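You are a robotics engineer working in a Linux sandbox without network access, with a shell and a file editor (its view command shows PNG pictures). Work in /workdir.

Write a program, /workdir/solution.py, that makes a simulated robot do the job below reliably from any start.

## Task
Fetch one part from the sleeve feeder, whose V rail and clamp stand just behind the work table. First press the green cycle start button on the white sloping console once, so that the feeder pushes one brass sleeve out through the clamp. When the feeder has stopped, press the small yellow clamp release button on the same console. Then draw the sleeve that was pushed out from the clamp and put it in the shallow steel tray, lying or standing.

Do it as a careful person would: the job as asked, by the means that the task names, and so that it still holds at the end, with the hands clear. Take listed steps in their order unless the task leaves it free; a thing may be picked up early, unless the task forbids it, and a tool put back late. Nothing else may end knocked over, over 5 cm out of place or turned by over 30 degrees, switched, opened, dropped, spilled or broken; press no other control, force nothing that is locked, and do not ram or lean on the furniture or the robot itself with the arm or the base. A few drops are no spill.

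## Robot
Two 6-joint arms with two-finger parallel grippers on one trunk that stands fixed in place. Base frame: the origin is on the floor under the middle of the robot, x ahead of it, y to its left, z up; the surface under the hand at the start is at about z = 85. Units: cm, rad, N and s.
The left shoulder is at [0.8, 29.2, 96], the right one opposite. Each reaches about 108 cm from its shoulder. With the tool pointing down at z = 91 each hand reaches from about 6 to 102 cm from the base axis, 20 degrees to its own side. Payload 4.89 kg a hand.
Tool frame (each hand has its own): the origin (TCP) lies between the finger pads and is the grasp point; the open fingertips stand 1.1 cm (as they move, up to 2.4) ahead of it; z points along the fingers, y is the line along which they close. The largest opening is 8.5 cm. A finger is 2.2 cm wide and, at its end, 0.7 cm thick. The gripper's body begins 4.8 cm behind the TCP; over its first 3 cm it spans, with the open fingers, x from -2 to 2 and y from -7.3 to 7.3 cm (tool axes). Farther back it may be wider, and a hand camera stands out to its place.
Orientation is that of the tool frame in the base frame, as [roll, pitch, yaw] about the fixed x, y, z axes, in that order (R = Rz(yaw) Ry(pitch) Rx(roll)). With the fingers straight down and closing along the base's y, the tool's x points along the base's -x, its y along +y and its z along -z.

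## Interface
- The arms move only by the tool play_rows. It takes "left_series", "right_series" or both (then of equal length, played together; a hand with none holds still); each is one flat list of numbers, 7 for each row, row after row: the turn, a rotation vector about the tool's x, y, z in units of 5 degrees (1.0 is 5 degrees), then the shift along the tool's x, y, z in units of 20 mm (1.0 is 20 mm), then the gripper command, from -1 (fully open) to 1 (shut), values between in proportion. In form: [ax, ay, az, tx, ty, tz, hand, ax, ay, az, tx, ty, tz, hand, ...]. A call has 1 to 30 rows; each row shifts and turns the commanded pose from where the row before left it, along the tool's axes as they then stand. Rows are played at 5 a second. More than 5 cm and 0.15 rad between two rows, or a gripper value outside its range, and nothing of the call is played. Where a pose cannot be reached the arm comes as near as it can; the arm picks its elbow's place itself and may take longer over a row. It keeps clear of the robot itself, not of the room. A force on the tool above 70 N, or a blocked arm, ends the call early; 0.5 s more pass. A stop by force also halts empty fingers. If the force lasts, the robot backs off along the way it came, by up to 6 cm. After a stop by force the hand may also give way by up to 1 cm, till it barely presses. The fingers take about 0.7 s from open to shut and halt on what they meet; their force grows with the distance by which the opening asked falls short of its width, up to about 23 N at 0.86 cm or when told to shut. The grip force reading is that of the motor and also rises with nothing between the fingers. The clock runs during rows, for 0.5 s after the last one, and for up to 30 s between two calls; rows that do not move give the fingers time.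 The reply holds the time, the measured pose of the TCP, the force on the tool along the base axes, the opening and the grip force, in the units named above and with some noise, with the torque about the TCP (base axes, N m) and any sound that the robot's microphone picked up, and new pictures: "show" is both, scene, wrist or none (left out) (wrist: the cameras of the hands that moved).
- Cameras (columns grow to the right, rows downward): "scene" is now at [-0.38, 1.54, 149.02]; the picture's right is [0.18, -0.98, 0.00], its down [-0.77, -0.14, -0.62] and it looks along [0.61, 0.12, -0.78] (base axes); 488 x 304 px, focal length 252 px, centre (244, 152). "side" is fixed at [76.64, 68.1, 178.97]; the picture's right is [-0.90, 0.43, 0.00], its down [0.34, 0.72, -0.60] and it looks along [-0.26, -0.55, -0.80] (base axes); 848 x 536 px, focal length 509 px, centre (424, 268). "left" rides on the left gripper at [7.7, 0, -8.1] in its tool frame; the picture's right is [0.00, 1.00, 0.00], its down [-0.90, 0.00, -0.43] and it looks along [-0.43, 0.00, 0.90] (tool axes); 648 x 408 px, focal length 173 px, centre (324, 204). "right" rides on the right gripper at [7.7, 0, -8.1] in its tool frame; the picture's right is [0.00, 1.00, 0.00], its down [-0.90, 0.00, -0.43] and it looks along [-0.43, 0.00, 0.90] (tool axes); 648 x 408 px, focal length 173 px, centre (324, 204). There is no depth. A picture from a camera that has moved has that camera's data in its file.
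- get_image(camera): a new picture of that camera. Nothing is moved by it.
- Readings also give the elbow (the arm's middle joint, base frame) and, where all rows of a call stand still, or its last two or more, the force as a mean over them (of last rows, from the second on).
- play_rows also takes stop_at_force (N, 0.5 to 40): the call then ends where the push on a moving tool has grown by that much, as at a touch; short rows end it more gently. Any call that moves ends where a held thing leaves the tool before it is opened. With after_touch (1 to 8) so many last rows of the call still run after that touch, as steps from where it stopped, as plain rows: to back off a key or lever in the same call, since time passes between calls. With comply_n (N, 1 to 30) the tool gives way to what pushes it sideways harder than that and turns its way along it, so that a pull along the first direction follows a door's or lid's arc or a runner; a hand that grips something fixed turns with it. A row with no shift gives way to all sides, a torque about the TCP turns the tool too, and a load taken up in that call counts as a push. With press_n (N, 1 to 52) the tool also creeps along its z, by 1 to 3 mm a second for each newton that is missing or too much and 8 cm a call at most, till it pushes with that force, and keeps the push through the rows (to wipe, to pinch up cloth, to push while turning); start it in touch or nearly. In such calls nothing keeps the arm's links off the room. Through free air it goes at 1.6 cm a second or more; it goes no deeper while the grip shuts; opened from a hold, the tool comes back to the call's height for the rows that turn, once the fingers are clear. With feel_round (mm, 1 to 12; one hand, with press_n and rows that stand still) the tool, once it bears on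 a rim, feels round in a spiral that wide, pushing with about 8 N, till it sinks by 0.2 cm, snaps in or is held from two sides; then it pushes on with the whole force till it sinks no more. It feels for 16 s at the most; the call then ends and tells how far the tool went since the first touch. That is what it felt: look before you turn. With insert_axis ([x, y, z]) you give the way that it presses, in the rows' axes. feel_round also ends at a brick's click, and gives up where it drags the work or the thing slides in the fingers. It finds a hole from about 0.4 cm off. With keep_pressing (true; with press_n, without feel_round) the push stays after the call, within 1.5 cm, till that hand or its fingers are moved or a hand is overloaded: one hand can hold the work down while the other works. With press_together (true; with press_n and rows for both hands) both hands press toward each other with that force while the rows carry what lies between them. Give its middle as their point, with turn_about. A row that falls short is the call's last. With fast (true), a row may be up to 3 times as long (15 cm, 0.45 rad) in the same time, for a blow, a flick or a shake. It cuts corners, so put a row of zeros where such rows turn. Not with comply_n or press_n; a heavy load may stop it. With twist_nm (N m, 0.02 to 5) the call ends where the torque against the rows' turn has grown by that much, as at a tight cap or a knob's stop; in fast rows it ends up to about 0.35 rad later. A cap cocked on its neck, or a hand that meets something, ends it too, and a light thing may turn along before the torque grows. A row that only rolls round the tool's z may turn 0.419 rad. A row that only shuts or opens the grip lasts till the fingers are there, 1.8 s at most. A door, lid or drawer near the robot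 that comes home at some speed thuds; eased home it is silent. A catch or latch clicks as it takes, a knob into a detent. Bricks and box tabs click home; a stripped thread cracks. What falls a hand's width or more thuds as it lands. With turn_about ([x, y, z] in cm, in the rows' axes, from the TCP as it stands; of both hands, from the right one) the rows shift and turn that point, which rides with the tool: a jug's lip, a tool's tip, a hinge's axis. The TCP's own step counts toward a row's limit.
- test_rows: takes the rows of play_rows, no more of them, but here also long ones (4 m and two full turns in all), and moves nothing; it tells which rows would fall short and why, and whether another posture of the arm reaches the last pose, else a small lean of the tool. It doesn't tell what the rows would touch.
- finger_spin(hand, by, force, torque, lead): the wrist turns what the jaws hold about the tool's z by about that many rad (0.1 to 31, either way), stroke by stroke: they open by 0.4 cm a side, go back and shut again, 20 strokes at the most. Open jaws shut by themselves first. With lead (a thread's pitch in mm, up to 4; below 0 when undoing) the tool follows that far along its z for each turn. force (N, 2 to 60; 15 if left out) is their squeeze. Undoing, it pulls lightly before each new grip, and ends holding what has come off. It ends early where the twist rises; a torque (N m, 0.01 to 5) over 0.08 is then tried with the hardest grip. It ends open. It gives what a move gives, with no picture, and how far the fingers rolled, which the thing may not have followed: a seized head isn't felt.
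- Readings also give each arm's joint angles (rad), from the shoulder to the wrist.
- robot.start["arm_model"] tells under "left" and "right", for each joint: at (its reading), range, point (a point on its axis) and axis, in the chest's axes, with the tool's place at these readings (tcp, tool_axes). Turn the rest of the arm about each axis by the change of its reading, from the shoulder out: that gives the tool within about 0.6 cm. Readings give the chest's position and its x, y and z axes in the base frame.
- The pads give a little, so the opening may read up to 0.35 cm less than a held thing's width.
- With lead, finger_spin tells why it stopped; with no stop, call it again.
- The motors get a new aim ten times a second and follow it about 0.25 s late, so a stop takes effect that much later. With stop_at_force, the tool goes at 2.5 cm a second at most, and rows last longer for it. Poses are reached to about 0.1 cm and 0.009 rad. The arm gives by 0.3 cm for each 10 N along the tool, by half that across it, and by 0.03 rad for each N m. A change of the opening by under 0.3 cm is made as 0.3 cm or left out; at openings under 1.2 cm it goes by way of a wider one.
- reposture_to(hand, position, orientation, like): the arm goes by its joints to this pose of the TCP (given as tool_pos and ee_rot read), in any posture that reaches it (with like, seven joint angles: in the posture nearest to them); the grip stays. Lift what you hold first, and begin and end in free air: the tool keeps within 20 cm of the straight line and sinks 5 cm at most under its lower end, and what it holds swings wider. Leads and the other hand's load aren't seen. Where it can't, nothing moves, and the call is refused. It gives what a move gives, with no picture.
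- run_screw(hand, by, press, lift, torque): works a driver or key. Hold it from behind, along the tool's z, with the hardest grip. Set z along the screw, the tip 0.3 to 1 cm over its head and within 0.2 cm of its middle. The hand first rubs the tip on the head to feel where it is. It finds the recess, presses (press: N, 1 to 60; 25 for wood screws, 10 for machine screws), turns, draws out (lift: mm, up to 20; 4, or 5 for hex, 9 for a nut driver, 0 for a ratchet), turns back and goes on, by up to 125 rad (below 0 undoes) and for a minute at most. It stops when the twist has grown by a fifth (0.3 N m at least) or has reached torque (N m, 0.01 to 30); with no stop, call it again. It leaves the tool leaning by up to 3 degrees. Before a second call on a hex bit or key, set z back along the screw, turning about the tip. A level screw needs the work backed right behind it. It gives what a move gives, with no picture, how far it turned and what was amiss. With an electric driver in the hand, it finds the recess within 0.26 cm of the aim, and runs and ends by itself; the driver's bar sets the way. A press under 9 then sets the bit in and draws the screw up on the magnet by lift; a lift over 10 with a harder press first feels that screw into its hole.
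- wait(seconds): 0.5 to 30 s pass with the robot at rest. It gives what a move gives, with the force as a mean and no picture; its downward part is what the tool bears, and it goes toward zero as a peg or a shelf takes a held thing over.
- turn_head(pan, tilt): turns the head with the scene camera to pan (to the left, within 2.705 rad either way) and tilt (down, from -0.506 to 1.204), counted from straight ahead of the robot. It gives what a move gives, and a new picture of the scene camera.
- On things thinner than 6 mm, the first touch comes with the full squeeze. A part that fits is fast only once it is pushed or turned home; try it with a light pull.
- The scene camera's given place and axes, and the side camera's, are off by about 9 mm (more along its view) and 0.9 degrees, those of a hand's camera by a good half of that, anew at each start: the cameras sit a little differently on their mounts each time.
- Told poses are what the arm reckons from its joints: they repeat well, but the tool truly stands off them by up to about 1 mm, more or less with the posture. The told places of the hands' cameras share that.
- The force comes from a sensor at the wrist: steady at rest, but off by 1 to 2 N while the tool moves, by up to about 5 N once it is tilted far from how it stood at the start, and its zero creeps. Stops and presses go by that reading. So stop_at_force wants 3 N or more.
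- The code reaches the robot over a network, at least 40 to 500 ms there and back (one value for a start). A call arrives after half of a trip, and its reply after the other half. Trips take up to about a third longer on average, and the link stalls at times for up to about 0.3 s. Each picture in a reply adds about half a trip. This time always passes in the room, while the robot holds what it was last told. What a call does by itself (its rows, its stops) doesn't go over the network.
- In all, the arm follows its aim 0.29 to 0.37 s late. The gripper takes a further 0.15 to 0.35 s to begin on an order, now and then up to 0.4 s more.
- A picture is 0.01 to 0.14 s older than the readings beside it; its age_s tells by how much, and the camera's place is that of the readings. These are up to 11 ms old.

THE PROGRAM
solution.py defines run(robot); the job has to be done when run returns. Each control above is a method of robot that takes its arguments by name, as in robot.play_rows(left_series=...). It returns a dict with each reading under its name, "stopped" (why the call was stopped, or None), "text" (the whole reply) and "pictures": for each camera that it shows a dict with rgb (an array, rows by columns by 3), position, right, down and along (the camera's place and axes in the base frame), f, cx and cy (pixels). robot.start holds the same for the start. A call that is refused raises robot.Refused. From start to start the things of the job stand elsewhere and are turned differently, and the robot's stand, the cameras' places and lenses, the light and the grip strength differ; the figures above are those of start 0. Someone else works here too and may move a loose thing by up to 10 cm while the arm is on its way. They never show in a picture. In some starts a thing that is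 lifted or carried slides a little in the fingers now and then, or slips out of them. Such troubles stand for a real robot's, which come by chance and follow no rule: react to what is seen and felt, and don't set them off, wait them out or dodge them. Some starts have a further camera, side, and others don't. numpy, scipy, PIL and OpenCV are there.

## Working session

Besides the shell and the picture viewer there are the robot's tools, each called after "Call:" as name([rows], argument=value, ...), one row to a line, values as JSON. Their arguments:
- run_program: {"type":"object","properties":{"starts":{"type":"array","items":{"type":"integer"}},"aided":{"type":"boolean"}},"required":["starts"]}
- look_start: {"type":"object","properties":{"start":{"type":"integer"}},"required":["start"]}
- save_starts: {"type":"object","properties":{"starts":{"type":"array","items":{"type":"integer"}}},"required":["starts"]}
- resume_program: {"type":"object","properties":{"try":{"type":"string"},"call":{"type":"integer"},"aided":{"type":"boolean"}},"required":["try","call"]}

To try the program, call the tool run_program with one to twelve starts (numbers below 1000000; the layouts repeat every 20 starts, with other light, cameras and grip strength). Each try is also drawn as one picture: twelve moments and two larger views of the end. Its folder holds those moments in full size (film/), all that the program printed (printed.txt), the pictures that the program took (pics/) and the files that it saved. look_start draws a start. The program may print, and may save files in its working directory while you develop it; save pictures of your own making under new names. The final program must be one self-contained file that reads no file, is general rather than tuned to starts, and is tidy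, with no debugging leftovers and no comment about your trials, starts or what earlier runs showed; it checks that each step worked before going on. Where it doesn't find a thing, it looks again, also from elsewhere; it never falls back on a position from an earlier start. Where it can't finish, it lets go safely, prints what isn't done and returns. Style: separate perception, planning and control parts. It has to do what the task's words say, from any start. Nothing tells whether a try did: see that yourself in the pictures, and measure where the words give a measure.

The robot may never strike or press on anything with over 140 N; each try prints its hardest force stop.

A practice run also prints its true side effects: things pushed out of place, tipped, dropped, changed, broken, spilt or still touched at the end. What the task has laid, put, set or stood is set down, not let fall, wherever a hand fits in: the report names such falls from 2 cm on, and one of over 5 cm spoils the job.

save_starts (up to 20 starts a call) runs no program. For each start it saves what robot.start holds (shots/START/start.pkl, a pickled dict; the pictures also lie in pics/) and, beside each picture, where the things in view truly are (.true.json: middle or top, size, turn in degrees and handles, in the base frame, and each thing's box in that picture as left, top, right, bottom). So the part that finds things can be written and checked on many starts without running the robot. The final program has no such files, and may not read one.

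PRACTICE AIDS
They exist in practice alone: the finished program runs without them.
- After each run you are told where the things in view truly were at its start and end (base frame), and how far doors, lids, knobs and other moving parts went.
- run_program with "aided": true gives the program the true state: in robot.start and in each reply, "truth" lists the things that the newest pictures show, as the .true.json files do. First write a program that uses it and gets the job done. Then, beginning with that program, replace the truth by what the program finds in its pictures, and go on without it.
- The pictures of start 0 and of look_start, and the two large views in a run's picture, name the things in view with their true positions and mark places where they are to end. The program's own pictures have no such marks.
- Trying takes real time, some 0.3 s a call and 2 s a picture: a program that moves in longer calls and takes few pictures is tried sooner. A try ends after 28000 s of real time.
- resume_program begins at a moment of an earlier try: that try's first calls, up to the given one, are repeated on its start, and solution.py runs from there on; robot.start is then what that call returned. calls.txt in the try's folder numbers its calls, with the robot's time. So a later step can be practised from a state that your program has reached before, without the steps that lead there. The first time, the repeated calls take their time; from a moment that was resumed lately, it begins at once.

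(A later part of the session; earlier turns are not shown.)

View /workdir/dev/scene_all.png

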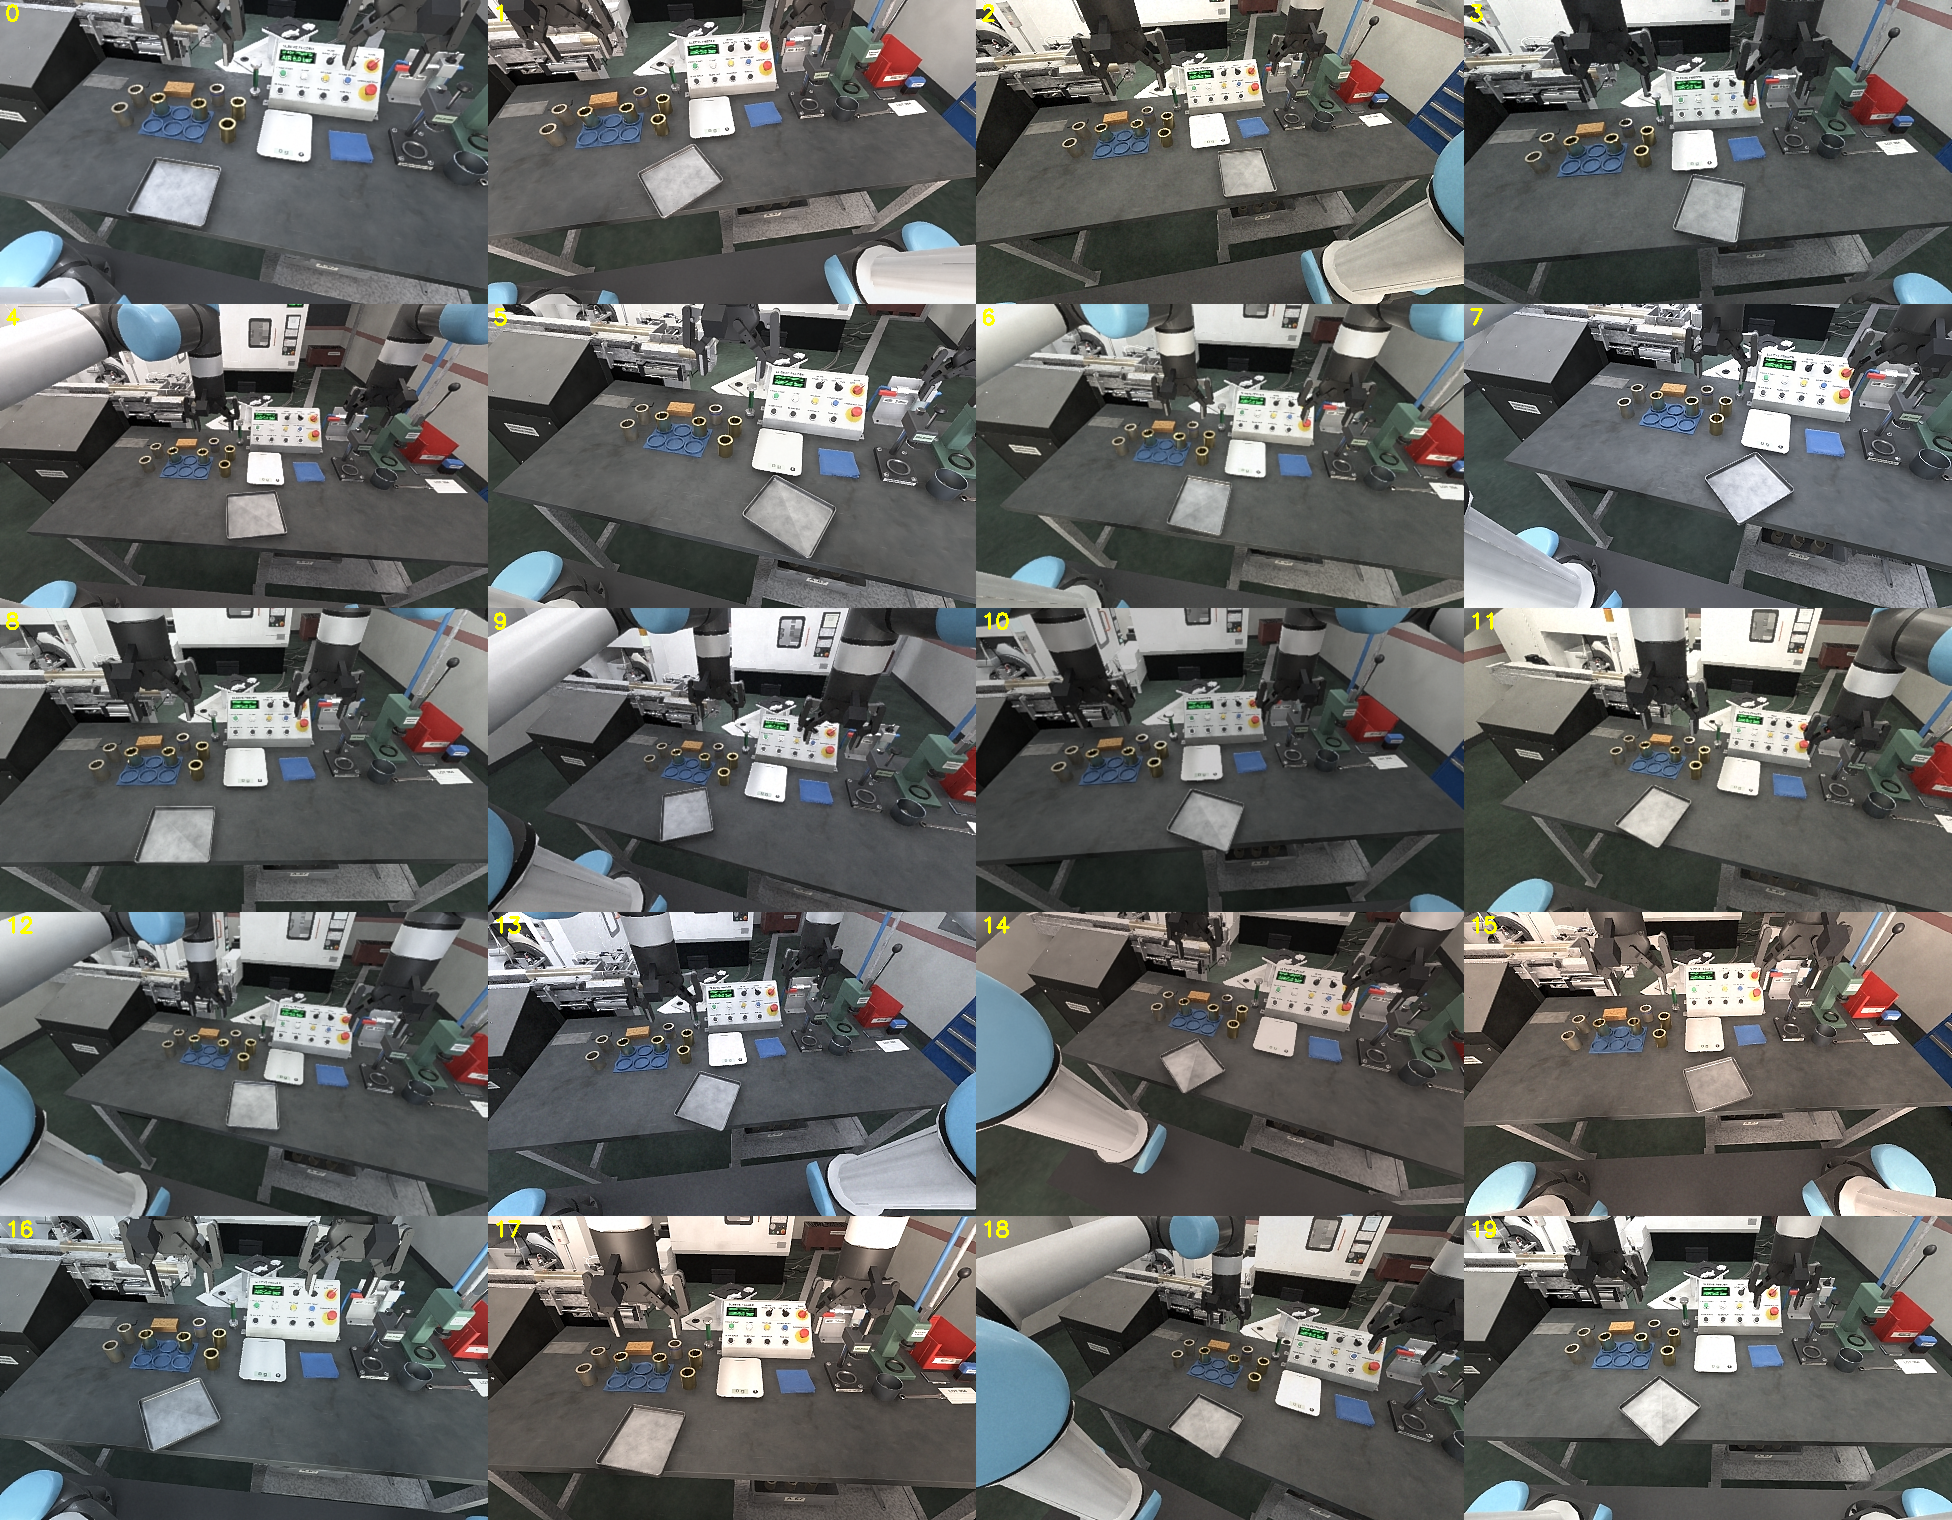

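View /workdir/dev/side_a.png

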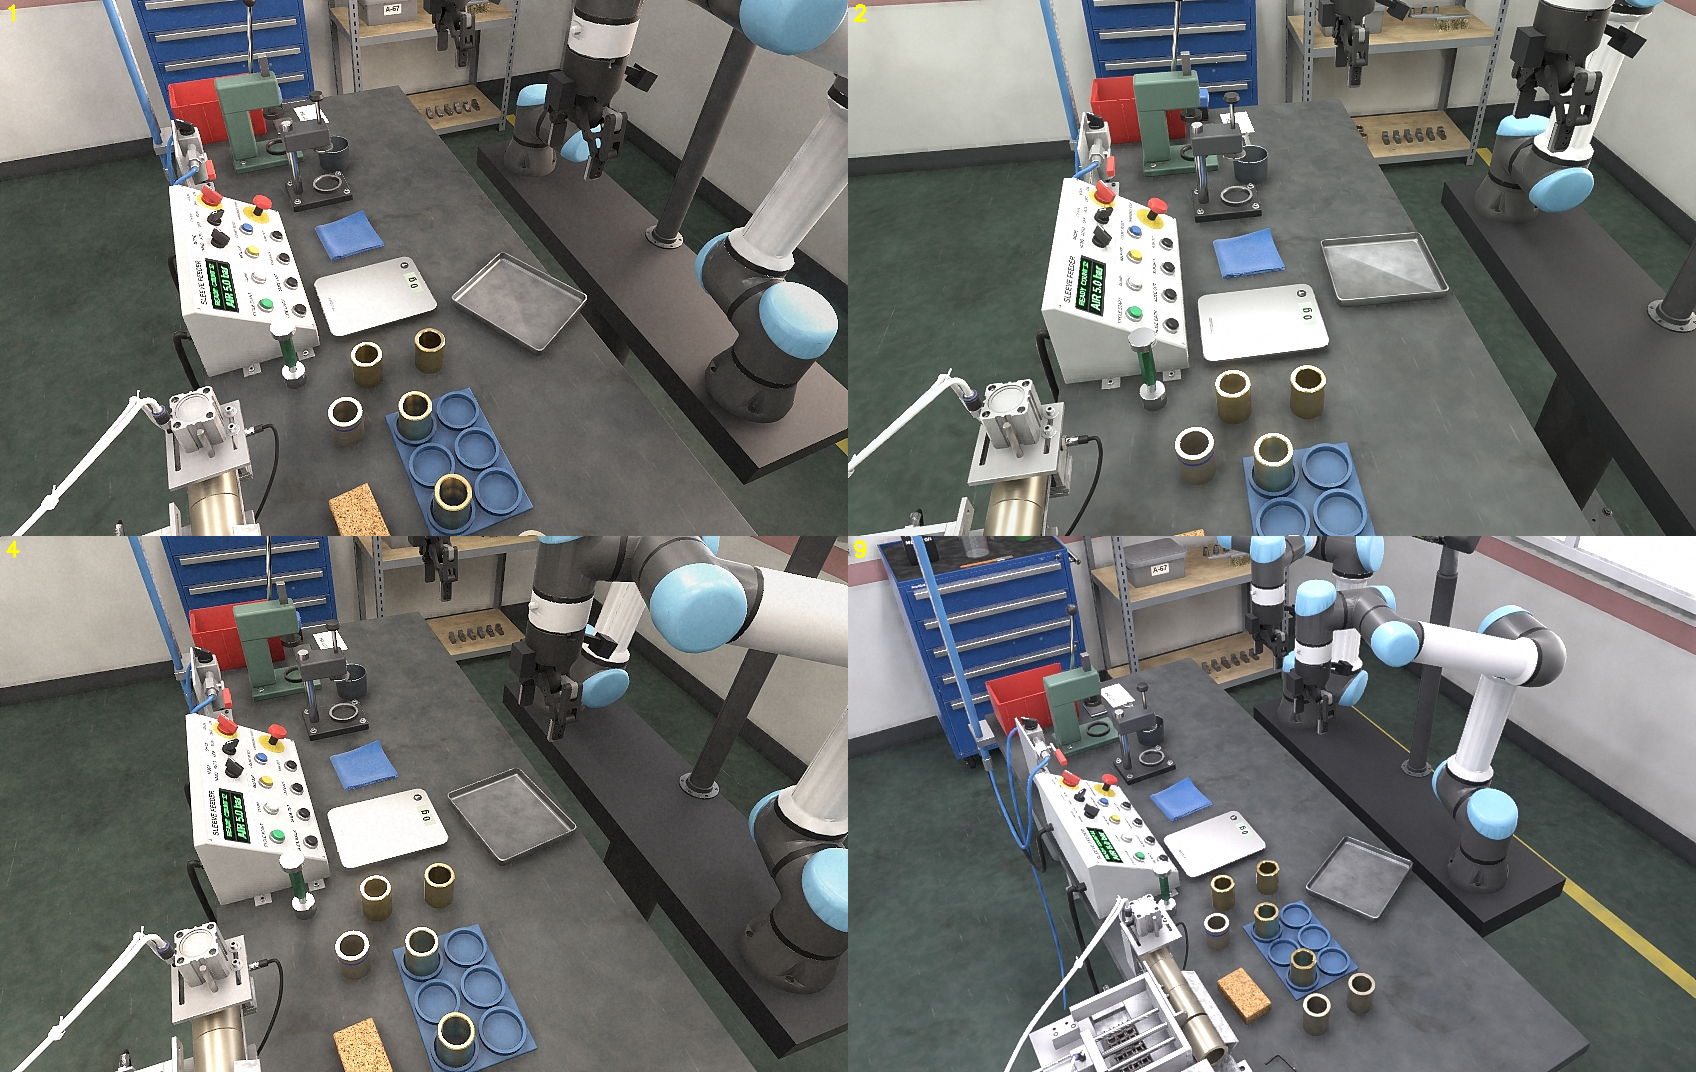

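```bash
cd /workdir; cat > dev/kin.py <<'E'
import numpy as np, pickle
from scipy.spatial.transform import Rotation as Rot
class Arm:
    def __init__(s,start,hand):
        m=start['arm_model'][hand]
        s.at=np.array(m['at']); s.pt=np.array(m['point']); s.ax=np.array(m['axis']); s.rng=np.array(m['range'])
        s.tcp=np.array(m['tcp']); s.R=np.array(m['tool_axes']).T
        s.c=np.array(start['chest position']); s.act=[0,1,3,4,5,6]
    def fk(s,q,full=False):
        R=np.eye(3); t=np.zeros(3); P=[];A=[]
        for i in s.act:
            P.append(R@s.pt[i]+t+s.c); a=s.ax[i]/np.linalg.norm(s.ax[i]); A.append(R@a)
            Ri=Rot.from_rotvec(a*(q[i]-s.at[i])).as_matrix()
            t=t+R@(s.pt[i]-Ri@s.pt[i]); R=R@Ri
        p=R@s.tcp+t+s.c
        return (p,R@s.R,np.array(P),np.array(A)) if full else (p,R@s.R)
    def ik(s,p,R,q0,it=100):
        q=np.array(q0,float)
        for k in range(it):
            pp,RR,P,A=s.fk(q,True)
            e=np.r_[p-pp,30*Rot.from_matrix(R@RR.T).as_rotvec()]
            if np.linalg.norm(e)<0.01: return q,True
            J=np.vstack([np.cross(A,pp-P).T,30*A.T])
            d=J.T@np.linalg.solve(J@J.T+1.0*np.eye(6),e)
            d*=min(1,0.3/np.abs(d).max())
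            q[s.act]+=d; q=np.clip(q,s.rng[:,0],s.rng[:,1])
        return q,False
def frame(z,x):
    z=np.array(z,float); z/=np.linalg.norm(z); x=np.array(x,float); x-=z*(x@z); x/=np.linalg.norm(x)
    return np.c_[x,np.cross(z,x),z]
def path(arm,q,p,R,n=20):
    p0,R0=arm.fk(q); rv=Rot.from_matrix(R0.T@R).as_rotvec(); ok=True
    for i in range(1,n+1):
        q,o=arm.ik(p0+(p-p0)*i/n,R0@Rot.from_rotvec(rv*i/n).as_matrix(),q); ok&=o
    return q,ok
E
cat > dev/k1.py <<'E'
import sys; sys.path.insert(0,'dev')
from kin import *
np.set_printoptions(precision=2,suppress=True)
d=pickle.load(open('shots/0/start.pkl','rb'))
L=Arm(d,'left'); Rr=Arm(d,'right')
for p in ([93.5,27,104.8],[103.5,22,104.8],[103.5,12,104.8],[108.5,12,104.8]):
  for tilt in (0,20,30,45,60,75,90):
    t=np.radians(tilt)
    for xs in (-1,1):
        q,ok=path(L,L.at,np.array(p),frame([np.sin(t),0,-np.cos(t)],[0,xs,0]))
        print(p,tilt,xs,ok,q if ok else '')
for A,n in ((L,'L'),(Rr,'R')):
  for p in ([92.2,8.2,96.3],[92.2,-1.8,96.3],[92.2,-7,96.3],[92.2,-17,96.3],[82.2,8.2,96.3]):
    for xs in (-1,):
        q,ok=path(A,A.at,np.array(p),frame([.54,0,-.84],[xs,0,0])); print(n,p,ok,q)
E
python3 dev/k1.py
```

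```text
[93.5, 27, 104.8] 0 -1 False 
[93.5, 27, 104.8] 0 1 False 
[93.5, 27, 104.8] 20 -1 True [0.02 0.81 0.   0.78 1.95 1.58 1.59]
[93.5, 27, 104.8] 20 1 True [ 0.02  0.81  0.    0.78  1.95  1.58 -1.55]
[93.5, 27, 104.8] 30 -1 True [0.02 0.73 0.   1.01 2.27 1.58 1.59]
[93.5, 27, 104.8] 30 1 True [ 0.02  0.73  0.    1.01  2.27  1.58 -1.55]
[93.5, 27, 104.8] 45 -1 True [0.02 0.69 0.   1.25 2.72 1.59 1.59]
[93.5, 27, 104.8] 45 1 True [ 0.02  0.69  0.    1.25  2.72  1.59 -1.55]
[93.5, 27, 104.8] 60 -1 True [0.02 0.72 0.   1.38 3.15 1.59 1.58]
[93.5, 27, 104.8] 60 1 True [ 0.02  0.72  0.    1.38  3.15  1.59 -1.56]
[93.5, 27, 104.8] 75 -1 True [0.02 0.81 0.   1.42 3.54 1.59 1.58]
[93.5, 27, 104.8] 75 1 True [ 0.02  0.81  0.    1.42  3.53  1.59 -1.56]
[93.5, 27, 104.8] 90 -1 True [0.03 0.94 0.   1.36 3.87 1.6  1.57]
[93.5, 27, 104.8] 90 1 True [ 0.03  0.94  0.    1.36  3.87  1.6  -1.57]
[103.5, 22, 104.8] 0 -1 False 
[103.5, 22, 104.8] 0 1 False 
[103.5, 22, 104.8] 20 -1 False 
[103.5, 22, 104.8] 20 1 False 
[103.5, 22, 104.8] 30 -1 False 
[103.5, 22, 104.8] 30 1 False 
[103.5, 22, 104.8] 45 -1 True [0.08 1.   0.   0.68 2.46 1.63 1.63]
[103.5, 22, 104.8] 45 1 True [ 0.08  1.    0.    0.68  2.46  1.63 -1.51]
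[103.5, 22, 104.8] 60 -1 True [0.09 0.98 0.   0.88 2.91 1.64 1.61]
[103.5, 22, 104.8] 60 1 True [ 0.09  0.98  0.    0.88  2.91  1.64 -1.53]
[103.5, 22, 104.8] 75 -1 True [0.09 1.06 0.   0.92 3.29 1.66 1.59]
[103.5, 22, 104.8] 75 1 True [ 0.09  1.06  0.    0.92  3.29  1.66 -1.55]
[103.5, 22, 104.8] 90 -1 True [0.09 1.19 0.   0.83 3.59 1.66 1.57]
[103.5, 22, 104.8] 90 1 True [ 0.09  1.19  0.    0.83  3.59  1.66 -1.57]
[103.5, 12, 104.8] 0 -1 False 
[103.5, 12, 104.8] 0 1 False 
[103.5, 12, 104.8] 20 -1 False 
[103.5, 12, 104.8] 20 1 False 
[103.5, 12, 104.8] 30 -1 False 
[103.5, 12, 104.8] 30 1 False 
[103.5, 12, 104.8] 45 -1 True [0.2  1.13 0.   0.43 2.33 1.71 1.71]
[103.5, 12, 104.8] 45 1 True [ 0.2   1.13  0.    0.43  2.33  1.71 -1.43]
[103.5, 12, 104.8] 60 -1 True [0.21 1.08 0.   0.68 2.8  1.75 1.68]
[103.5, 12, 104.8] 60 1 True [ 0.21  1.08  0.    0.68  2.8   1.75 -1.46]
[103.5, 12, 104.8] 75 -1 True [0.22 1.15 0.   0.73 3.18 1.78 1.63]
[103.5, 12, 104.8] 75 1 True [ 0.22  1.15  0.    0.73  3.18  1.78 -1.51]
[103.5, 12, 104.8] 90 -1 True [0.22 1.3  0.   0.6  3.47 1.79 1.57]
[103.5, 12, 104.8] 90 1 True [ 0.22  1.3   0.    0.6   3.47  1.79 -1.57]
[108.5, 12, 104.8] 0 -1 False 
[108.5, 12, 104.8] 0 1 False 
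[108.5, 12, 104.8] 20 -1 False 
[108.5, 12, 104.8] 20 1 False 
[108.5, 12, 104.8] 30 -1 False 
[108.5, 12, 104.8] 30 1 False 
[108.5, 12, 104.8] 45 -1 False 
[108.5, 12, 104.8] 45 1 False 
[108.5, 12, 104.8] 60 -1 True [0.2  1.39 0.   0.06 2.49 1.74 1.67]
[108.5, 12, 104.8] 60 1 True [ 0.2   1.39  0.    0.05  2.49  1.74 -1.47]
[108.5, 12, 104.8] 75 -1 True [0.2  1.38 0.   0.25 2.94 1.77 1.62]
[108.5, 12, 104.8] 75 1 True [ 0.2   1.38  0.    0.25  2.94  1.77 -1.52]
[108.5, 12, 104.8] 90 -1 False 
[108.5, 12, 104.8] 90 1 False 
L [92.2, 8.2, 96.3] True [0.27 0.9  0.   0.96 2.41 1.71 0.23]
L [92.2, -1.8, 96.3] True [0.38 1.05 0.   0.67 2.26 1.77 0.33]
L [92.2, -7, 96.3] True [0.44 1.17 0.   0.43 2.12 1.8  0.37]
L [92.2, -17, 96.3] False [0.53 1.51 0.   0.03 1.71 1.85 0.46]
L [82.2, 8.2, 96.3] True [0.3  0.68 0.   1.36 2.59 1.73 0.26]
R [92.2, 8.2, 96.3] True [0.45 1.21 0.   0.34 2.08 1.81 0.39]
R [92.2, -1.8, 96.3] True [0.34 0.98 0.   0.79 2.32 1.75 0.29]
R [92.2, -7, 96.3] True [0.28 0.91 0.   0.93 2.4  1.72 0.24]
R [92.2, -17, 96.3] True [0.16 0.82 0.   1.12 2.5  1.65 0.13]
R [82.2, 8.2, 96.3] True [0.51 0.89 0.   0.96 2.36 1.84 0.44]
```

```bash
cd /workdir; cat > dev/base.py <<'E'
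import numpy as np, pickle, time
from scipy.spatial.transform import Rotation as Rot
np.set_printoptions(precision=2,suppress=True,linewidth=160)
def frame(z,x):
    z=np.array(z,float); z/=np.linalg.norm(z); x=np.array(x,float); x-=z*(x@z); x/=np.linalg.norm(x)
    return np.c_[x,np.cross(z,x),z]
class Bot:
    def __init__(s,robot):
        s.r=robot; s.last=robot.start; s.grip={'left':-1.0,'right':-1.0}; s.n=0; s.log=[]
    def pose(s,h):
        return np.array(s.last[h+'_tool_pos']),Rot.from_euler('xyz',s.last[h+'_ee_rot']).as_matrix()
    def rows(s,h,p,R,step=4.0,turn=0.13,grip=None):
        p0,R0=s.pose(h); p=np.array(p,float)
        if R is None: R=R0
        rv=Rot.from_matrix(R0.T@R).as_rotvec()
        n=max(1,int(np.ceil(max(np.linalg.norm(p-p0)/step,np.linalg.norm(rv)/turn))))
        if grip is not None: s.grip[h]=grip
        out=[]
        for i in range(n):
            Ri=R0@Rot.from_rotvec(rv*i/n).as_matrix()
            out.append(list(rv/n/np.radians(5))+list(Ri.T@(p-p0)/n/2)+[s.grip[h]])
        return out
    def play(s,h,rows,**kw):
        for i in range(0,len(rows),30):
            s.last=s.r.play_rows(**{h+'_series':[float(v) for r in rows[i:i+30] for v in r]},**kw)
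            if s.last['stopped']: print('STOP',s.last['stopped']); break
        return s.last
    def move(s,h,p,R=None,step=4.0,turn=0.13,grip=None,**kw):
        r=s.play(h,s.rows(h,p,R,step,turn,grip),**kw)
        pp,RR=s.pose(h)
        print('t=%.1f'%r['clock'],h,'->',np.array(p),'err',pp-p,'rot',0 if R is None else round(np.linalg.norm(Rot.from_matrix(RR.T@R).as_rotvec()),3),'F',r[h+'_contact_force'],'w',r[h+'_width'])
        return r
    def shot(s,cam,tag=''):
        r=s.r.get_image(camera=cam)
        s.log.append((tag,cam,{k:v for k,v in r.items()}))
        return r
    def dump(s): pickle.dump(s.log,open('log.pkl','wb'))
def thing(r,name):
    return [t for t in r.get('truth',[]) if t['name']==name]
def tilted(deg,x):
    t=np.radians(deg); return frame([np.sin(t),0,-np.cos(t)],x)
E
cat > dev/e1.py <<'E'
def run(robot):
    b=Bot(robot)
    print(robot.start['truth'])
    g=np.array(thing(robot.start,'cycle start button')[0]['handles'][0])
    y=np.array(thing(robot.start,'clamp release button')[0]['handles'][0])
    ax=np.array([.54,0,-.84]); ax/=np.linalg.norm(ax)
    S=g+[11.3,35.1,8.5]
    b.move('left',S+[-22,-12,18],tilted(55,[0,-1,0])); r=b.shot('left','far'); print(r.keys()); print(r['text'])
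    b.move('left',S+[-12,-14,8],tilted(55,[0,-1,0])); b.shot('left','near')
    b.move('right',(g+y)/2-ax*16,frame(ax,[-1,0,0]),grip=1.0); b.shot('right','console')
    b.move('right',g-ax*6,frame(ax,[-1,0,0])); b.shot('right','green'); b.shot('side')
    r=b.move('right',g-ax*0.5,frame(ax,[-1,0,0]),step=0.5,stop_at_force=8); print(r['text'])
    r=b.move('right',g-ax*8,frame(ax,[-1,0,0])); print(r['text'])
    for i in range(8):
        r=b.shot('left','feed%d'%i); print(r['clock'],thing(r,'brass sleeve'))
        r=robot.wait(seconds=1.0); print([l for l in r['text'].split('\n') if 'sound' in l.lower() or 'hear' in l.lower()])
    b.shot('right','after'); b.shot('side'); b.shot('scene')
    b.dump()
E
cat dev/base.py dev/e1.py > solution.py
```

```text
(no output)
```

Call:
run_program(starts=[0], aided=true)

```text
start 0: the program crashed; ended at 16 s after 12 calls; force stops 0; side effects: none; picture: runs/002_start0/film.png
truly, at the start (base frame, cm): cycle start button middle [82.5, 3.2, 95.8], slid to -0.0 (shut 0.0, open 0.4); clamp release button middle [82.5, -12.0, 95.8], slid to -0.0 (shut 0.0, open 0.4); brass sleeve middle [93.5, 38.3, 104.8], turned 180.0 degrees; blank tray top [33.5, 27.1, 85.4], turned 91.0 degrees; steel tray middle [33.5, 27.1, 86.1], turned 91.0 degrees; gauge plunger middle [61.0, -41.0, 105.2], slid to -0.0 (shut 0.0, open 5.2); parts scale tare button middle [52.9, -6.5, 86.9], slid to -0.0 (shut 0.0, open 0.2); turned brass sleeve middle [57.0, 18.0, 88.3], turned 20.0 degrees
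truly, at the end (base frame, cm): cycle start button middle [82.5, 3.2, 95.8], slid to -0.0 (shut 0.0, open 0.4); clamp release button middle [82.5, -12.0, 95.8], slid to -0.0 (shut 0.0, open 0.4); brass sleeve middle [93.5, 31.4, 104.8], turned 180.0 degrees; blank tray top [33.5, 27.1, 85.4], turned 91.0 degrees; slide back button middle [77.0, 3.2, 92.2], slid to -0.0 (shut 0.0, open 0.4); clamp button middle [82.5, -4.4, 95.8], slid to -0.0 (shut 0.0, open 0.4); slide out button middle [77.0, -4.4, 92.2], slid to -0.0 (shut 0.0, open 0.4); plug gauge middle [81.0, 13.0, 92.4], turned -80.0 degrees; clamp pad middle [93.1, 36.1, 108.8], slid to 0.35 (shut 0.0, open 0.8); ram back button middle [77.0, -12.0, 92.2], slid to -0.0 (shut 0.0, open 0.4); mode switch middle [87.9, -12.8, 99.8], turned to 90.0 degrees (shut 0.0, open 90.0); brass sleeve middle [93.5, 38.1, 104.8], turned -168.0 degrees; turned brass sleeve middle [68.5, 17.0, 88.3], turned 67.0 degrees; parts scale middle [61.5, -1.0, 85.9], turned -90.0 degrees; counter reset button middle [82.5, -19.6, 95.8], slid to -0.0 (shut 0.0, open 0.4); brass sleeve middle [93.5, 44.8, 104.8], turned 0.0 degrees
truly, parts that move: cycle start button slides from 0 (shut) to 4 (open) mm: -0 at the start, -0 to 2.9 on the way, -0 at the end; clamp release button slides from 0 (shut) to 4 (open) mm: -0 at the start, -0 to -0 on the way, -0 at the end; gauge plunger slides from 0 (shut) to 52 (open) mm: -0 at the start, -0 to -0 on the way, -0 at the end; parts scale tare button slides from 0 (shut) to 2 (open) mm: -0 at the start, -0 to -0 on the way, -0 at the end; clamp pad slides from 0 (shut) to 8 (open) mm: 0 at the start, 0 to 3.5 on the way, 3.5 at the end; slide back button slides from 0 (shut) to 4 (open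) mm: -0 at the start, -0 to -0 on the way, -0 at the end; clamp button slides from 0 (shut) to 4 (open) mm: -0 at the start, -0 to -0 on the way, -0 at the end; slide out button slides from 0 (shut) to 4 (open) mm: -0 at the start, -0 to -0 on the way, -0 at the end
n the tool changed by as much as was asked; the commanded pose now lies on the row's line, as far along as the tool got
t=14.2 right -> [81.93  3.2  96.72] err [-0.82  0.07  1.37] rot 0.008 F [-1.6, 0.4, 3.4] w 0.0
clock: 14.2
left_tool_pos: [81.51, 24.28, 112.83]
left_ee_rot: [-2.18, 0.007, -1.571]
left_contact_force: [-1.0, 0.7, -2.5]
left_torque: [-0.03, -0.37, -0.05]
left_width: 8.53
left_grasp_force: 0.1
left_joint angles: [0.079, 0.382, 0.0, 1.635, 2.978, 1.639, 1.611]
left_elbow: [21.69, 40.1, 135.41]
right_tool_pos: [81.11, 3.27, 98.09]
right_ee_rot: [3.133, 0.573, 3.141]
right_contact_force: [-1.6, 0.4, 3.4]
right_torque: [-0.12, 0.21, -0.06]
right_width: 0.0
right_grasp_force: 13.0
right_joint angles: [0.454, 0.777, 0.0, 1.129, 2.435, 1.803, 0.387]
right_elbow: [32.5, -28.28, 126.27]
right joints allow a turn about the tool's z of: [2.618, -3.316]
chest position: [0.02, -0.01, 95.99]
chest axes: [[1.0, 0.0, 0.0001], [0.0, 1.0, 0.0], [-0.0001, 0.0, 1.0]]
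head pan, tilt: [0.185, 0.897]
heard: click
stopped in row 12 (right hand): the force on the tool changed by as much as was asked; the commanded pose now lies on the row's line, as far along as the tool got
t=15.4 right -> [ 77.87   3.2  103.03] err [ 0.03  0.02 -0.19] rot 0.008 F [1.2, 1.2, 0.5] w 0.0
clock: 15.4
left_tool_pos: [81.52, 24.28, 112.82]
left_ee_rot: [-2.18, 0.007, -1.571]
left_contact_force: [-1.3, 1.0, -2.5]
left_torque: [-0.04, -0.39, -0.1]
left_width: 8.53
left_grasp_force: 0.0
left_joint angles: [0.079, 0.382, 0.0, 1.635, 2.978, 1.639, 1.611]
left_elbow: [21.69, 40.1, 135.41]
right_tool_pos: [77.9, 3.22, 102.84]
right_ee_rot: [-3.138, 0.567, 3.138]
right_contact_force: [1.2, 1.2, 0.5]
right_torque: [-0.14, 0.21, -0.08]
right_width: 0.0
right_grasp_force: 17.3
right_joint angles: [0.475, 0.679, 0.0, 1.169, 2.361, 1.822, 0.412]
right_elbow: [29.41, -29.2, 129.1]
right joints allow a turn about the tool's z of: [2.618, -3.316]
chest position: [0.02, -0.01, 95.99]
chest axes: [[1.0, 0.0, 0.0], [0.0, 1.0, 0.0], [0.0, 0.0, 1.0]]
head pan, tilt: [0.185, 0.897]
Traceback (most recent call last):
  File "solution.py", line 56, in run
    r=b.shot('left','feed%d'%i); print(r['clock'],thing(r,'brass sleeve'))
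                                       ~^^^^^^^^^
KeyError: 'clock'
```

```bash
cd /workdir; ls -R runs/002_start0; cat runs/002_start0/calls.txt; head -c 6000 runs/002_start0/printed.txt
```

```text
runs/002_start0:
calls.txt
film
film.png
pics
printed.txt
solution.py

runs/002_start0/film:
00_0s.png
01_0s.png
02_5s.png
03_5s.png
04_5s.png
05_5s.png
06_11s.png
07_11s.png
08_11s.png
09_11s.png
10_16s.png
11_16s.png

runs/002_start0/pics:
000_left.json
000_left.png
000_right.json
000_right.png
000_scene.json
000_scene.png
000_side.json
000_side.png
002_left.json
002_left.png
005_left.json
005_left.png
007_right.json
007_right.png
010_right.json
010_right.png
011_side.json
011_side.png
014_left.json
014_left.png
1 3.6 s play_rows
2 3.8 s get_image
3 5.5 s play_rows
4 5.7 s get_image
5 8.8 s play_rows
6 8.9 s get_image
7 10.6 s play_rows
8 10.8 s get_image
9 11.1 s get_image
10 14.2 s play_rows
11 15.4 s play_rows
12 15.6 s get_image
[{'name': 'cycle start button', 'centre': [82.5, 3.2, 95.8], 'handles': [[82.2, 3.2, 96.3]], 'moves': 'slides', 'axis': [0.54, 0.0, -0.84], 'now': -0.0, 'shut_open': [0.0, 0.4]}, {'name': 'clamp release button', 'centre': [82.5, -12.0, 95.8], 'handles': [[82.2, -12.0, 96.3]], 'moves': 'slides', 'axis': [0.54, 0.0, -0.84], 'now': -0.0, 'shut_open': [0.0, 0.4]}, {'name': 'brass sleeve', 'centre': [93.5, 38.3, 104.8], 'size': [5.3, 5.3, 6.7], 'yaw': 180.0, 'tilt': 90, 'foot_top_z': [102.1, 107.5]}, {'name': 'blank tray', 'top': [33.5, 27.1, 85.4], 'size': [20.9, 18.4], 'yaw': 91.0}, {'name': 'steel tray', 'centre': [33.5, 27.1, 86.1], 'size': [21.5, 19.0, 2.2], 'yaw': 91.0, 'tilt': 0, 'foot_top_z': [85.0, 87.2]}, {'name': 'gauge plunger', 'centre': [61.0, -41.0, 105.2], 'handles': [[61.0, -41.0, 112.1]], 'moves': 'slides', 'axis': [0.0, 0.0, -1.0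], 'now': -0.0, 'shut_open': [0.0, 5.2]}, {'name': 'parts scale tare button', 'centre': [52.9, -6.5, 86.9], 'handles': [[52.9, -6.5, 87.1]], 'moves': 'slides', 'axis': [0.0, 0.0, -1.0], 'now': -0.0, 'shut_open': [0.0, 0.2]}, {'name': 'turned brass sleeve', 'centre': [57.0, 18.0, 88.3], 'size': [5.3, 5.3, 6.7], 'yaw': 20.0, 'tilt': 0, 'foot_top_z': [85.0, 91.7]}]
t=3.6 left -> [ 71.5  26.3 122.8] err [-0.02 -0.    0.03] rot 0.006 F [-1.8, 0.4, -2.6] w 8.53
dict_keys(['stopped', 'text', 'taken', 'truth', 'pictures'])
taken
t=5.5 left -> [ 81.5  24.3 112.8] err [ 0.03 -0.05  0.04] rot 0.003 F [-1.2, 0.3, -2.5] w 8.53
t=8.8 right -> [ 73.55  -4.4  109.76] err [-0.02 -0.06  0.01] rot 0.006 F [0.1, 0.9, 0.9] w 0.0
t=10.6 right -> [ 78.96   3.2  101.35] err [0.01 0.14 0.07] rot 0.005 F [0.5, 0.5, 1.1] w 0.0
STOP stopped in row 12 (right hand): the force on the tool changed by as much as was asked; the commanded pose now lies on the row's line, as far along as the tool got
t=14.2 right -> [81.93  3.2  96.72] err [-0.82  0.07  1.37] rot 0.008 F [-1.6, 0.4, 3.4] w 0.0
clock: 14.2
left_tool_pos: [81.51, 24.28, 112.83]
left_ee_rot: [-2.18, 0.007, -1.571]
left_contact_force: [-1.0, 0.7, -2.5]
left_torque: [-0.03, -0.37, -0.05]
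left_width: 8.53
left_grasp_force: 0.1
left_joint angles: [0.079, 0.382, 0.0, 1.635, 2.978, 1.639, 1.611]
left_elbow: [21.69, 40.1, 135.41]
right_tool_pos: [81.11, 3.27, 98.09]
right_ee_rot: [3.133, 0.573, 3.141]
right_contact_force: [-1.6, 0.4, 3.4]
right_torque: [-0.12, 0.21, -0.06]
right_width: 0.0
right_grasp_force: 13.0
right_joint angles: [0.454, 0.777, 0.0, 1.129, 2.435, 1.803, 0.387]
right_elbow: [32.5, -28.28, 126.27]
right joints allow a turn about the tool's z of: [2.618, -3.316]
chest position: [0.02, -0.01, 95.99]
chest axes: [[1.0, 0.0, 0.0001], [0.0, 1.0, 0.0], [-0.0001, 0.0, 1.0]]
head pan, tilt: [0.185, 0.897]
heard: click
stopped in row 12 (right hand): the force on the tool changed by as much as was asked; the commanded pose now lies on the row's line, as far along as the tool got
t=15.4 right -> [ 77.87   3.2  103.03] err [ 0.03  0.02 -0.19] rot 0.008 F [1.2, 1.2, 0.5] w 0.0
clock: 15.4
left_tool_pos: [81.52, 24.28, 112.82]
left_ee_rot: [-2.18, 0.007, -1.571]
left_contact_force: [-1.3, 1.0, -2.5]
left_torque: [-0.04, -0.39, -0.1]
left_width: 8.53
left_grasp_force: 0.0
left_joint angles: [0.079, 0.382, 0.0, 1.635, 2.978, 1.639, 1.611]
left_elbow: [21.69, 40.1, 135.41]
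right_tool_pos: [77.9, 3.22, 102.84]
right_ee_rot: [-3.138, 0.567, 3.138]
right_contact_force: [1.2, 1.2, 0.5]
right_torque: [-0.14, 0.21, -0.08]
right_width: 0.0
right_grasp_force: 17.3
right_joint angles: [0.475, 0.679, 0.0, 1.169, 2.361, 1.822, 0.412]
right_elbow: [29.41, -29.2, 129.1]
right joints allow a turn about the tool's z of: [2.618, -3.316]
chest position: [0.02, -0.01, 95.99]
chest axes: [[1.0, 0.0, 0.0], [0.0, 1.0, 0.0], [0.0, 0.0, 1.0]]
head pan, tilt: [0.185, 0.897]
Traceback (most recent call last):
  File "solution.py", line 56, in run
    r=b.shot('left','feed%d'%i); print(r['clock'],thing(r,'brass sleeve'))
                                       ~^^^^^^^^^
KeyError: 'clock'
```

View /workdir/runs/002_start0/film.png

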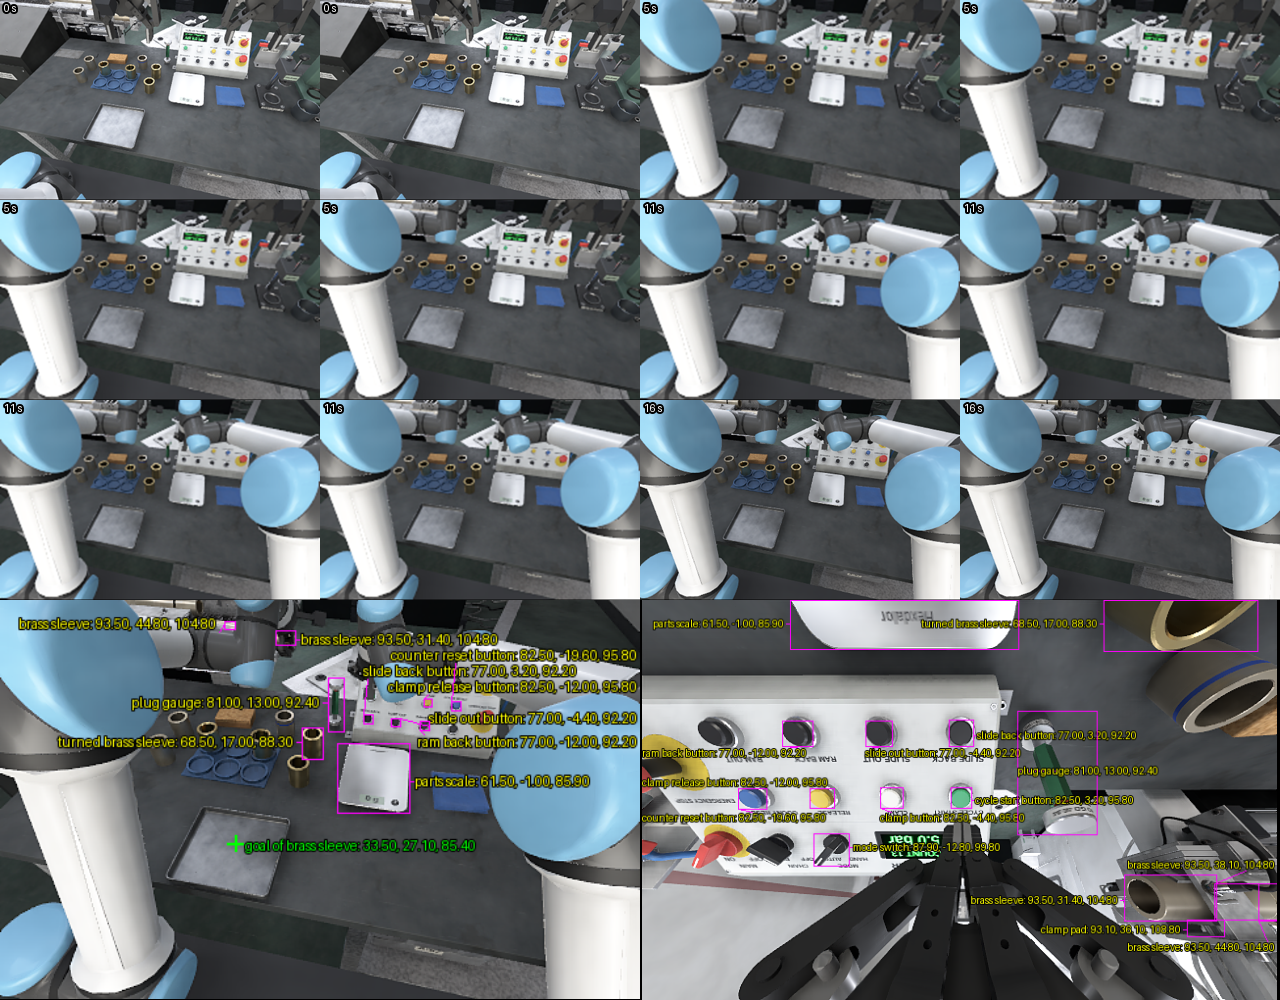

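```bash
cd /workdir; cat > dev/sheet.py <<'E'
import sys,cv2,numpy as np
out,cols,sc=sys.argv[1],int(sys.argv[2]),float(sys.argv[3])
ims=[]
for f in sys.argv[4:]:
    im=cv2.imread(f); im=cv2.resize(im,None,fx=sc,fy=sc,interpolation=cv2.INTER_CUBIC if sc>1 else cv2.INTER_AREA)
    cv2.putText(im,'/'.join(f.split('/')[-3:]).replace('pics/','').replace('.png',''),(5,18),0,0.55,(0,255,255),2); ims.append(im)
H=max(i.shape[0] for i in ims);W=max(i.shape[1] for i in ims)
ims=[cv2.copyMakeBorder(i,0,H-i.shape[0],0,W-i.shape[1],0) for i in ims]
while len(ims)%cols: ims.append(ims[0]*0)
cv2.imwrite(out,np.vstack([np.hstack(ims[i:i+cols]) for i in range(0,len(ims),cols)]))
E
P=runs/002_start0/pics; python3 dev/sheet.py dev/s.png 2 1.5 $P/002_left.png $P/005_left.png $P/014_left.png $P/007_right.png
```

```text
(no output)
```

View /workdir/dev/s.png

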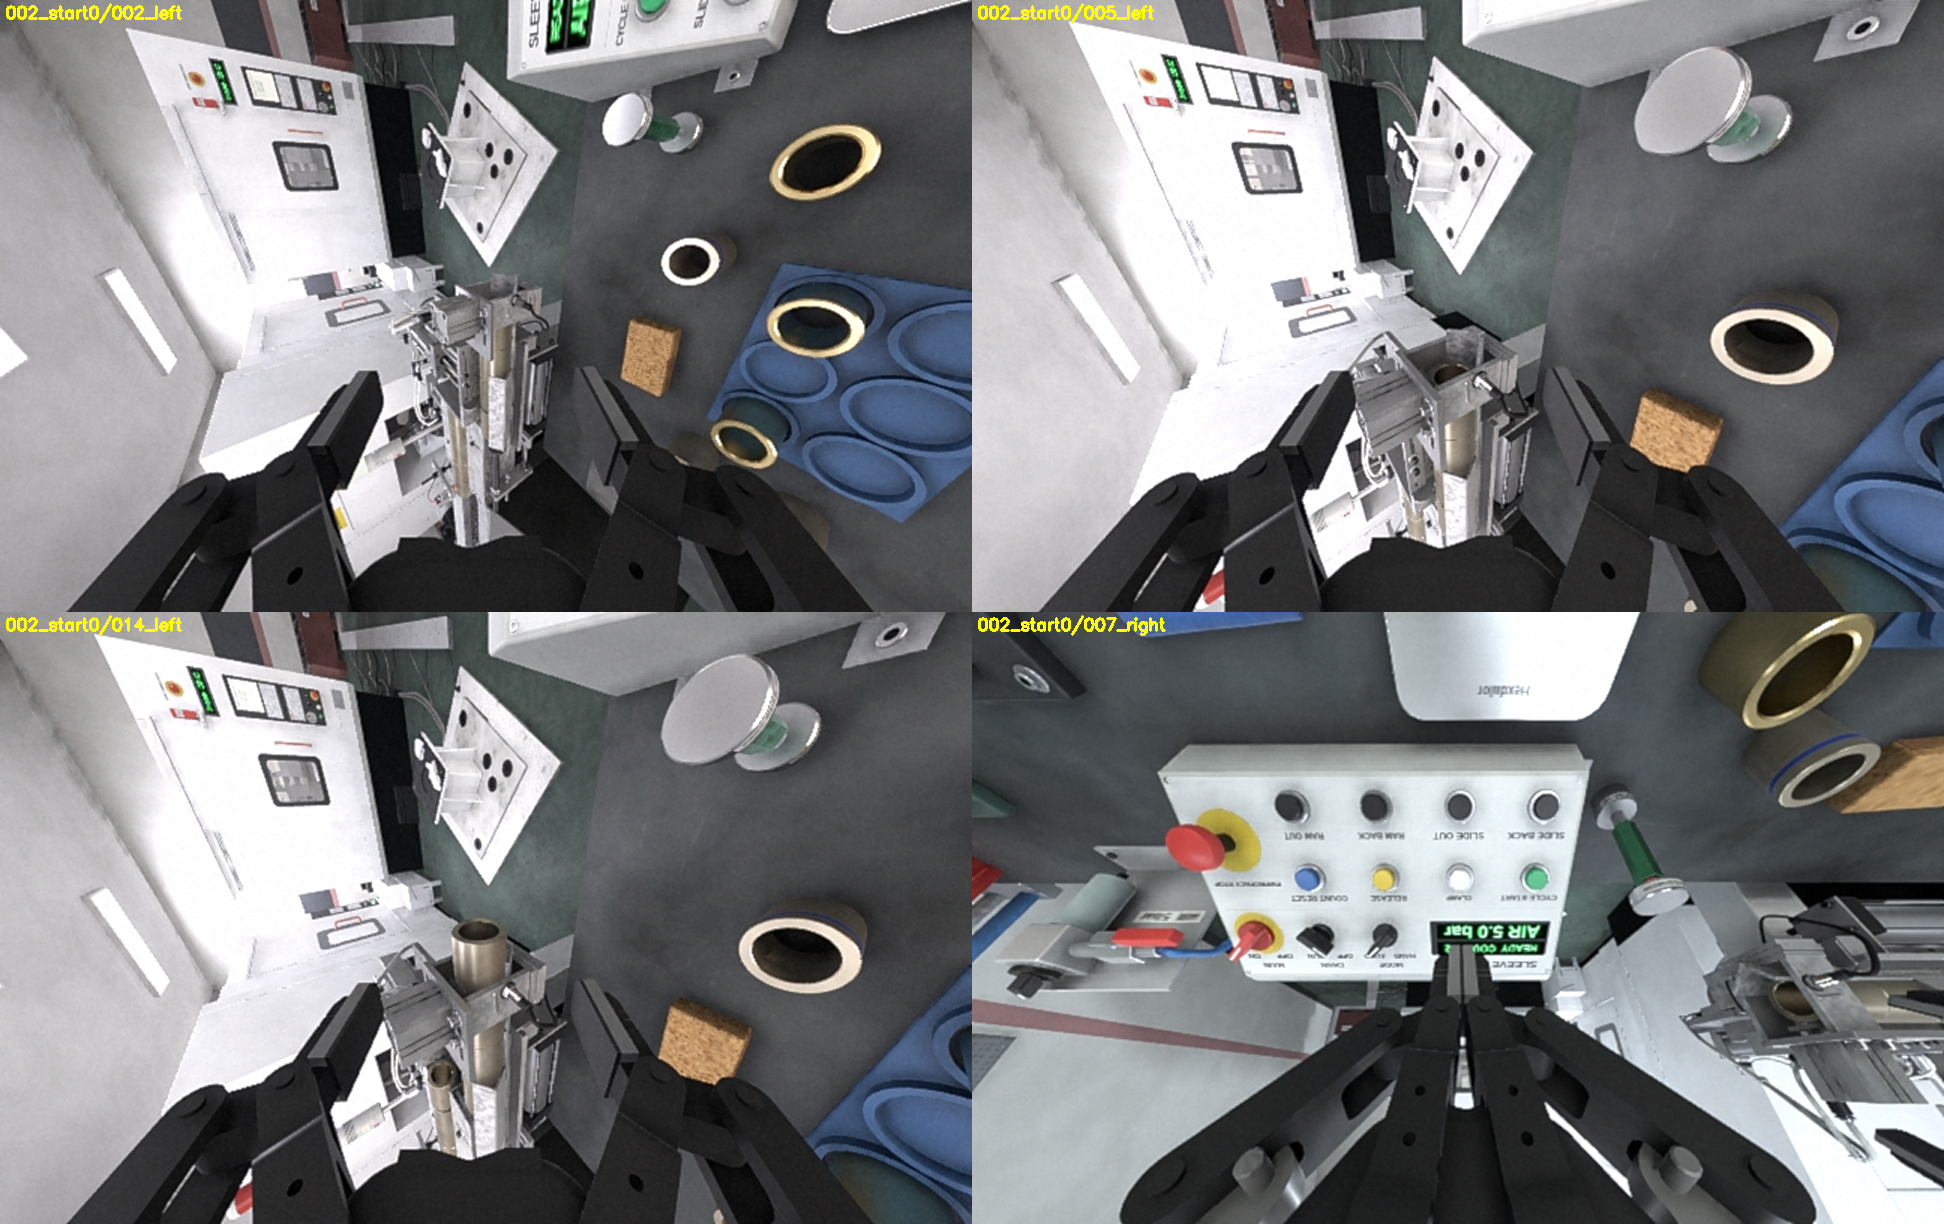

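```bash
cd /workdir; cat > dev/e2.py <<'E'
def heard(r): return [l for l in r['text'].split('\n') if 'heard' in l.lower()]
def brief(r):
    return [(t['name'],t.get('centre'),t.get('now')) for t in r['truth'] if any(k in t['name'] for k in ('clamp pad','ram','slide','feeder','chain')) and 'button' not in t['name'] or t['name']=='brass sleeve']
def run(robot):
    b=Bot(robot)
    g=np.array(thing(robot.start,'cycle start button')[0]['handles'][0])
    y=np.array(thing(robot.start,'clamp release button')[0]['handles'][0])
    ax=np.array([.54,0,-.84]); ax/=np.linalg.norm(ax)
    S=g+[11.3,35.1,8.5]
    b.move('left',S+[-16,-4,14],tilted(55,[0,-1,0])); r=b.shot('left','far')
    b.move('right',g-ax*6,frame(ax,[-1,0,0]),grip=1.0)
    r=b.move('right',g-ax*0.5,frame(ax,[-1,0,0]),step=0.5,stop_at_force=8); print(heard(r))
    r=b.shot('left','feed'); print(brief(r))
    r=b.move('right',g-ax*8+[0,-6,0],frame(ax,[-1,0,0])); print(heard(r))
    for i in range(10):
        r=b.shot('left','feed%d'%i); print(brief(r))
        if i%3==0: b.shot('right')
        r=robot.wait(seconds=0.7); print(r['clock'],heard(r))
    b.shot('side')
    b.move('right',y-ax*6,frame(ax,[-1,0,0]))
    r=b.move('right',y-ax*0.5,frame(ax,[-1,0,0]),step=0.5,stop_at_force=8); print(heard(r))
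    r=b.move('right',y-ax*8+[0,8,0],frame(ax,[-1,0,0])); print(heard(r))
    for i in range(3):
        r=b.shot('left','rel%d'%i); print(brief(r))
        r=robot.wait(seconds=3); print(r['clock'],heard(r))
    b.shot('right')
    b.move('right',[55,-25,125],frame([0,0,-1],[-1,0,0]))
    T=S+[0,-8.7,0]
    for tilt in (55,80):
        R=tilted(tilt,[0,-1,0])
        for d in (12,6):
            b.move('left',T-R[:,2]*d,R); r=b.shot('left','pre')
        b.move('left',T-R[:,2]*12,R)
    b.shot('side')
    b.dump()
E
cat dev/base.py dev/e2.py > solution.py
```

```text
(no output)
```

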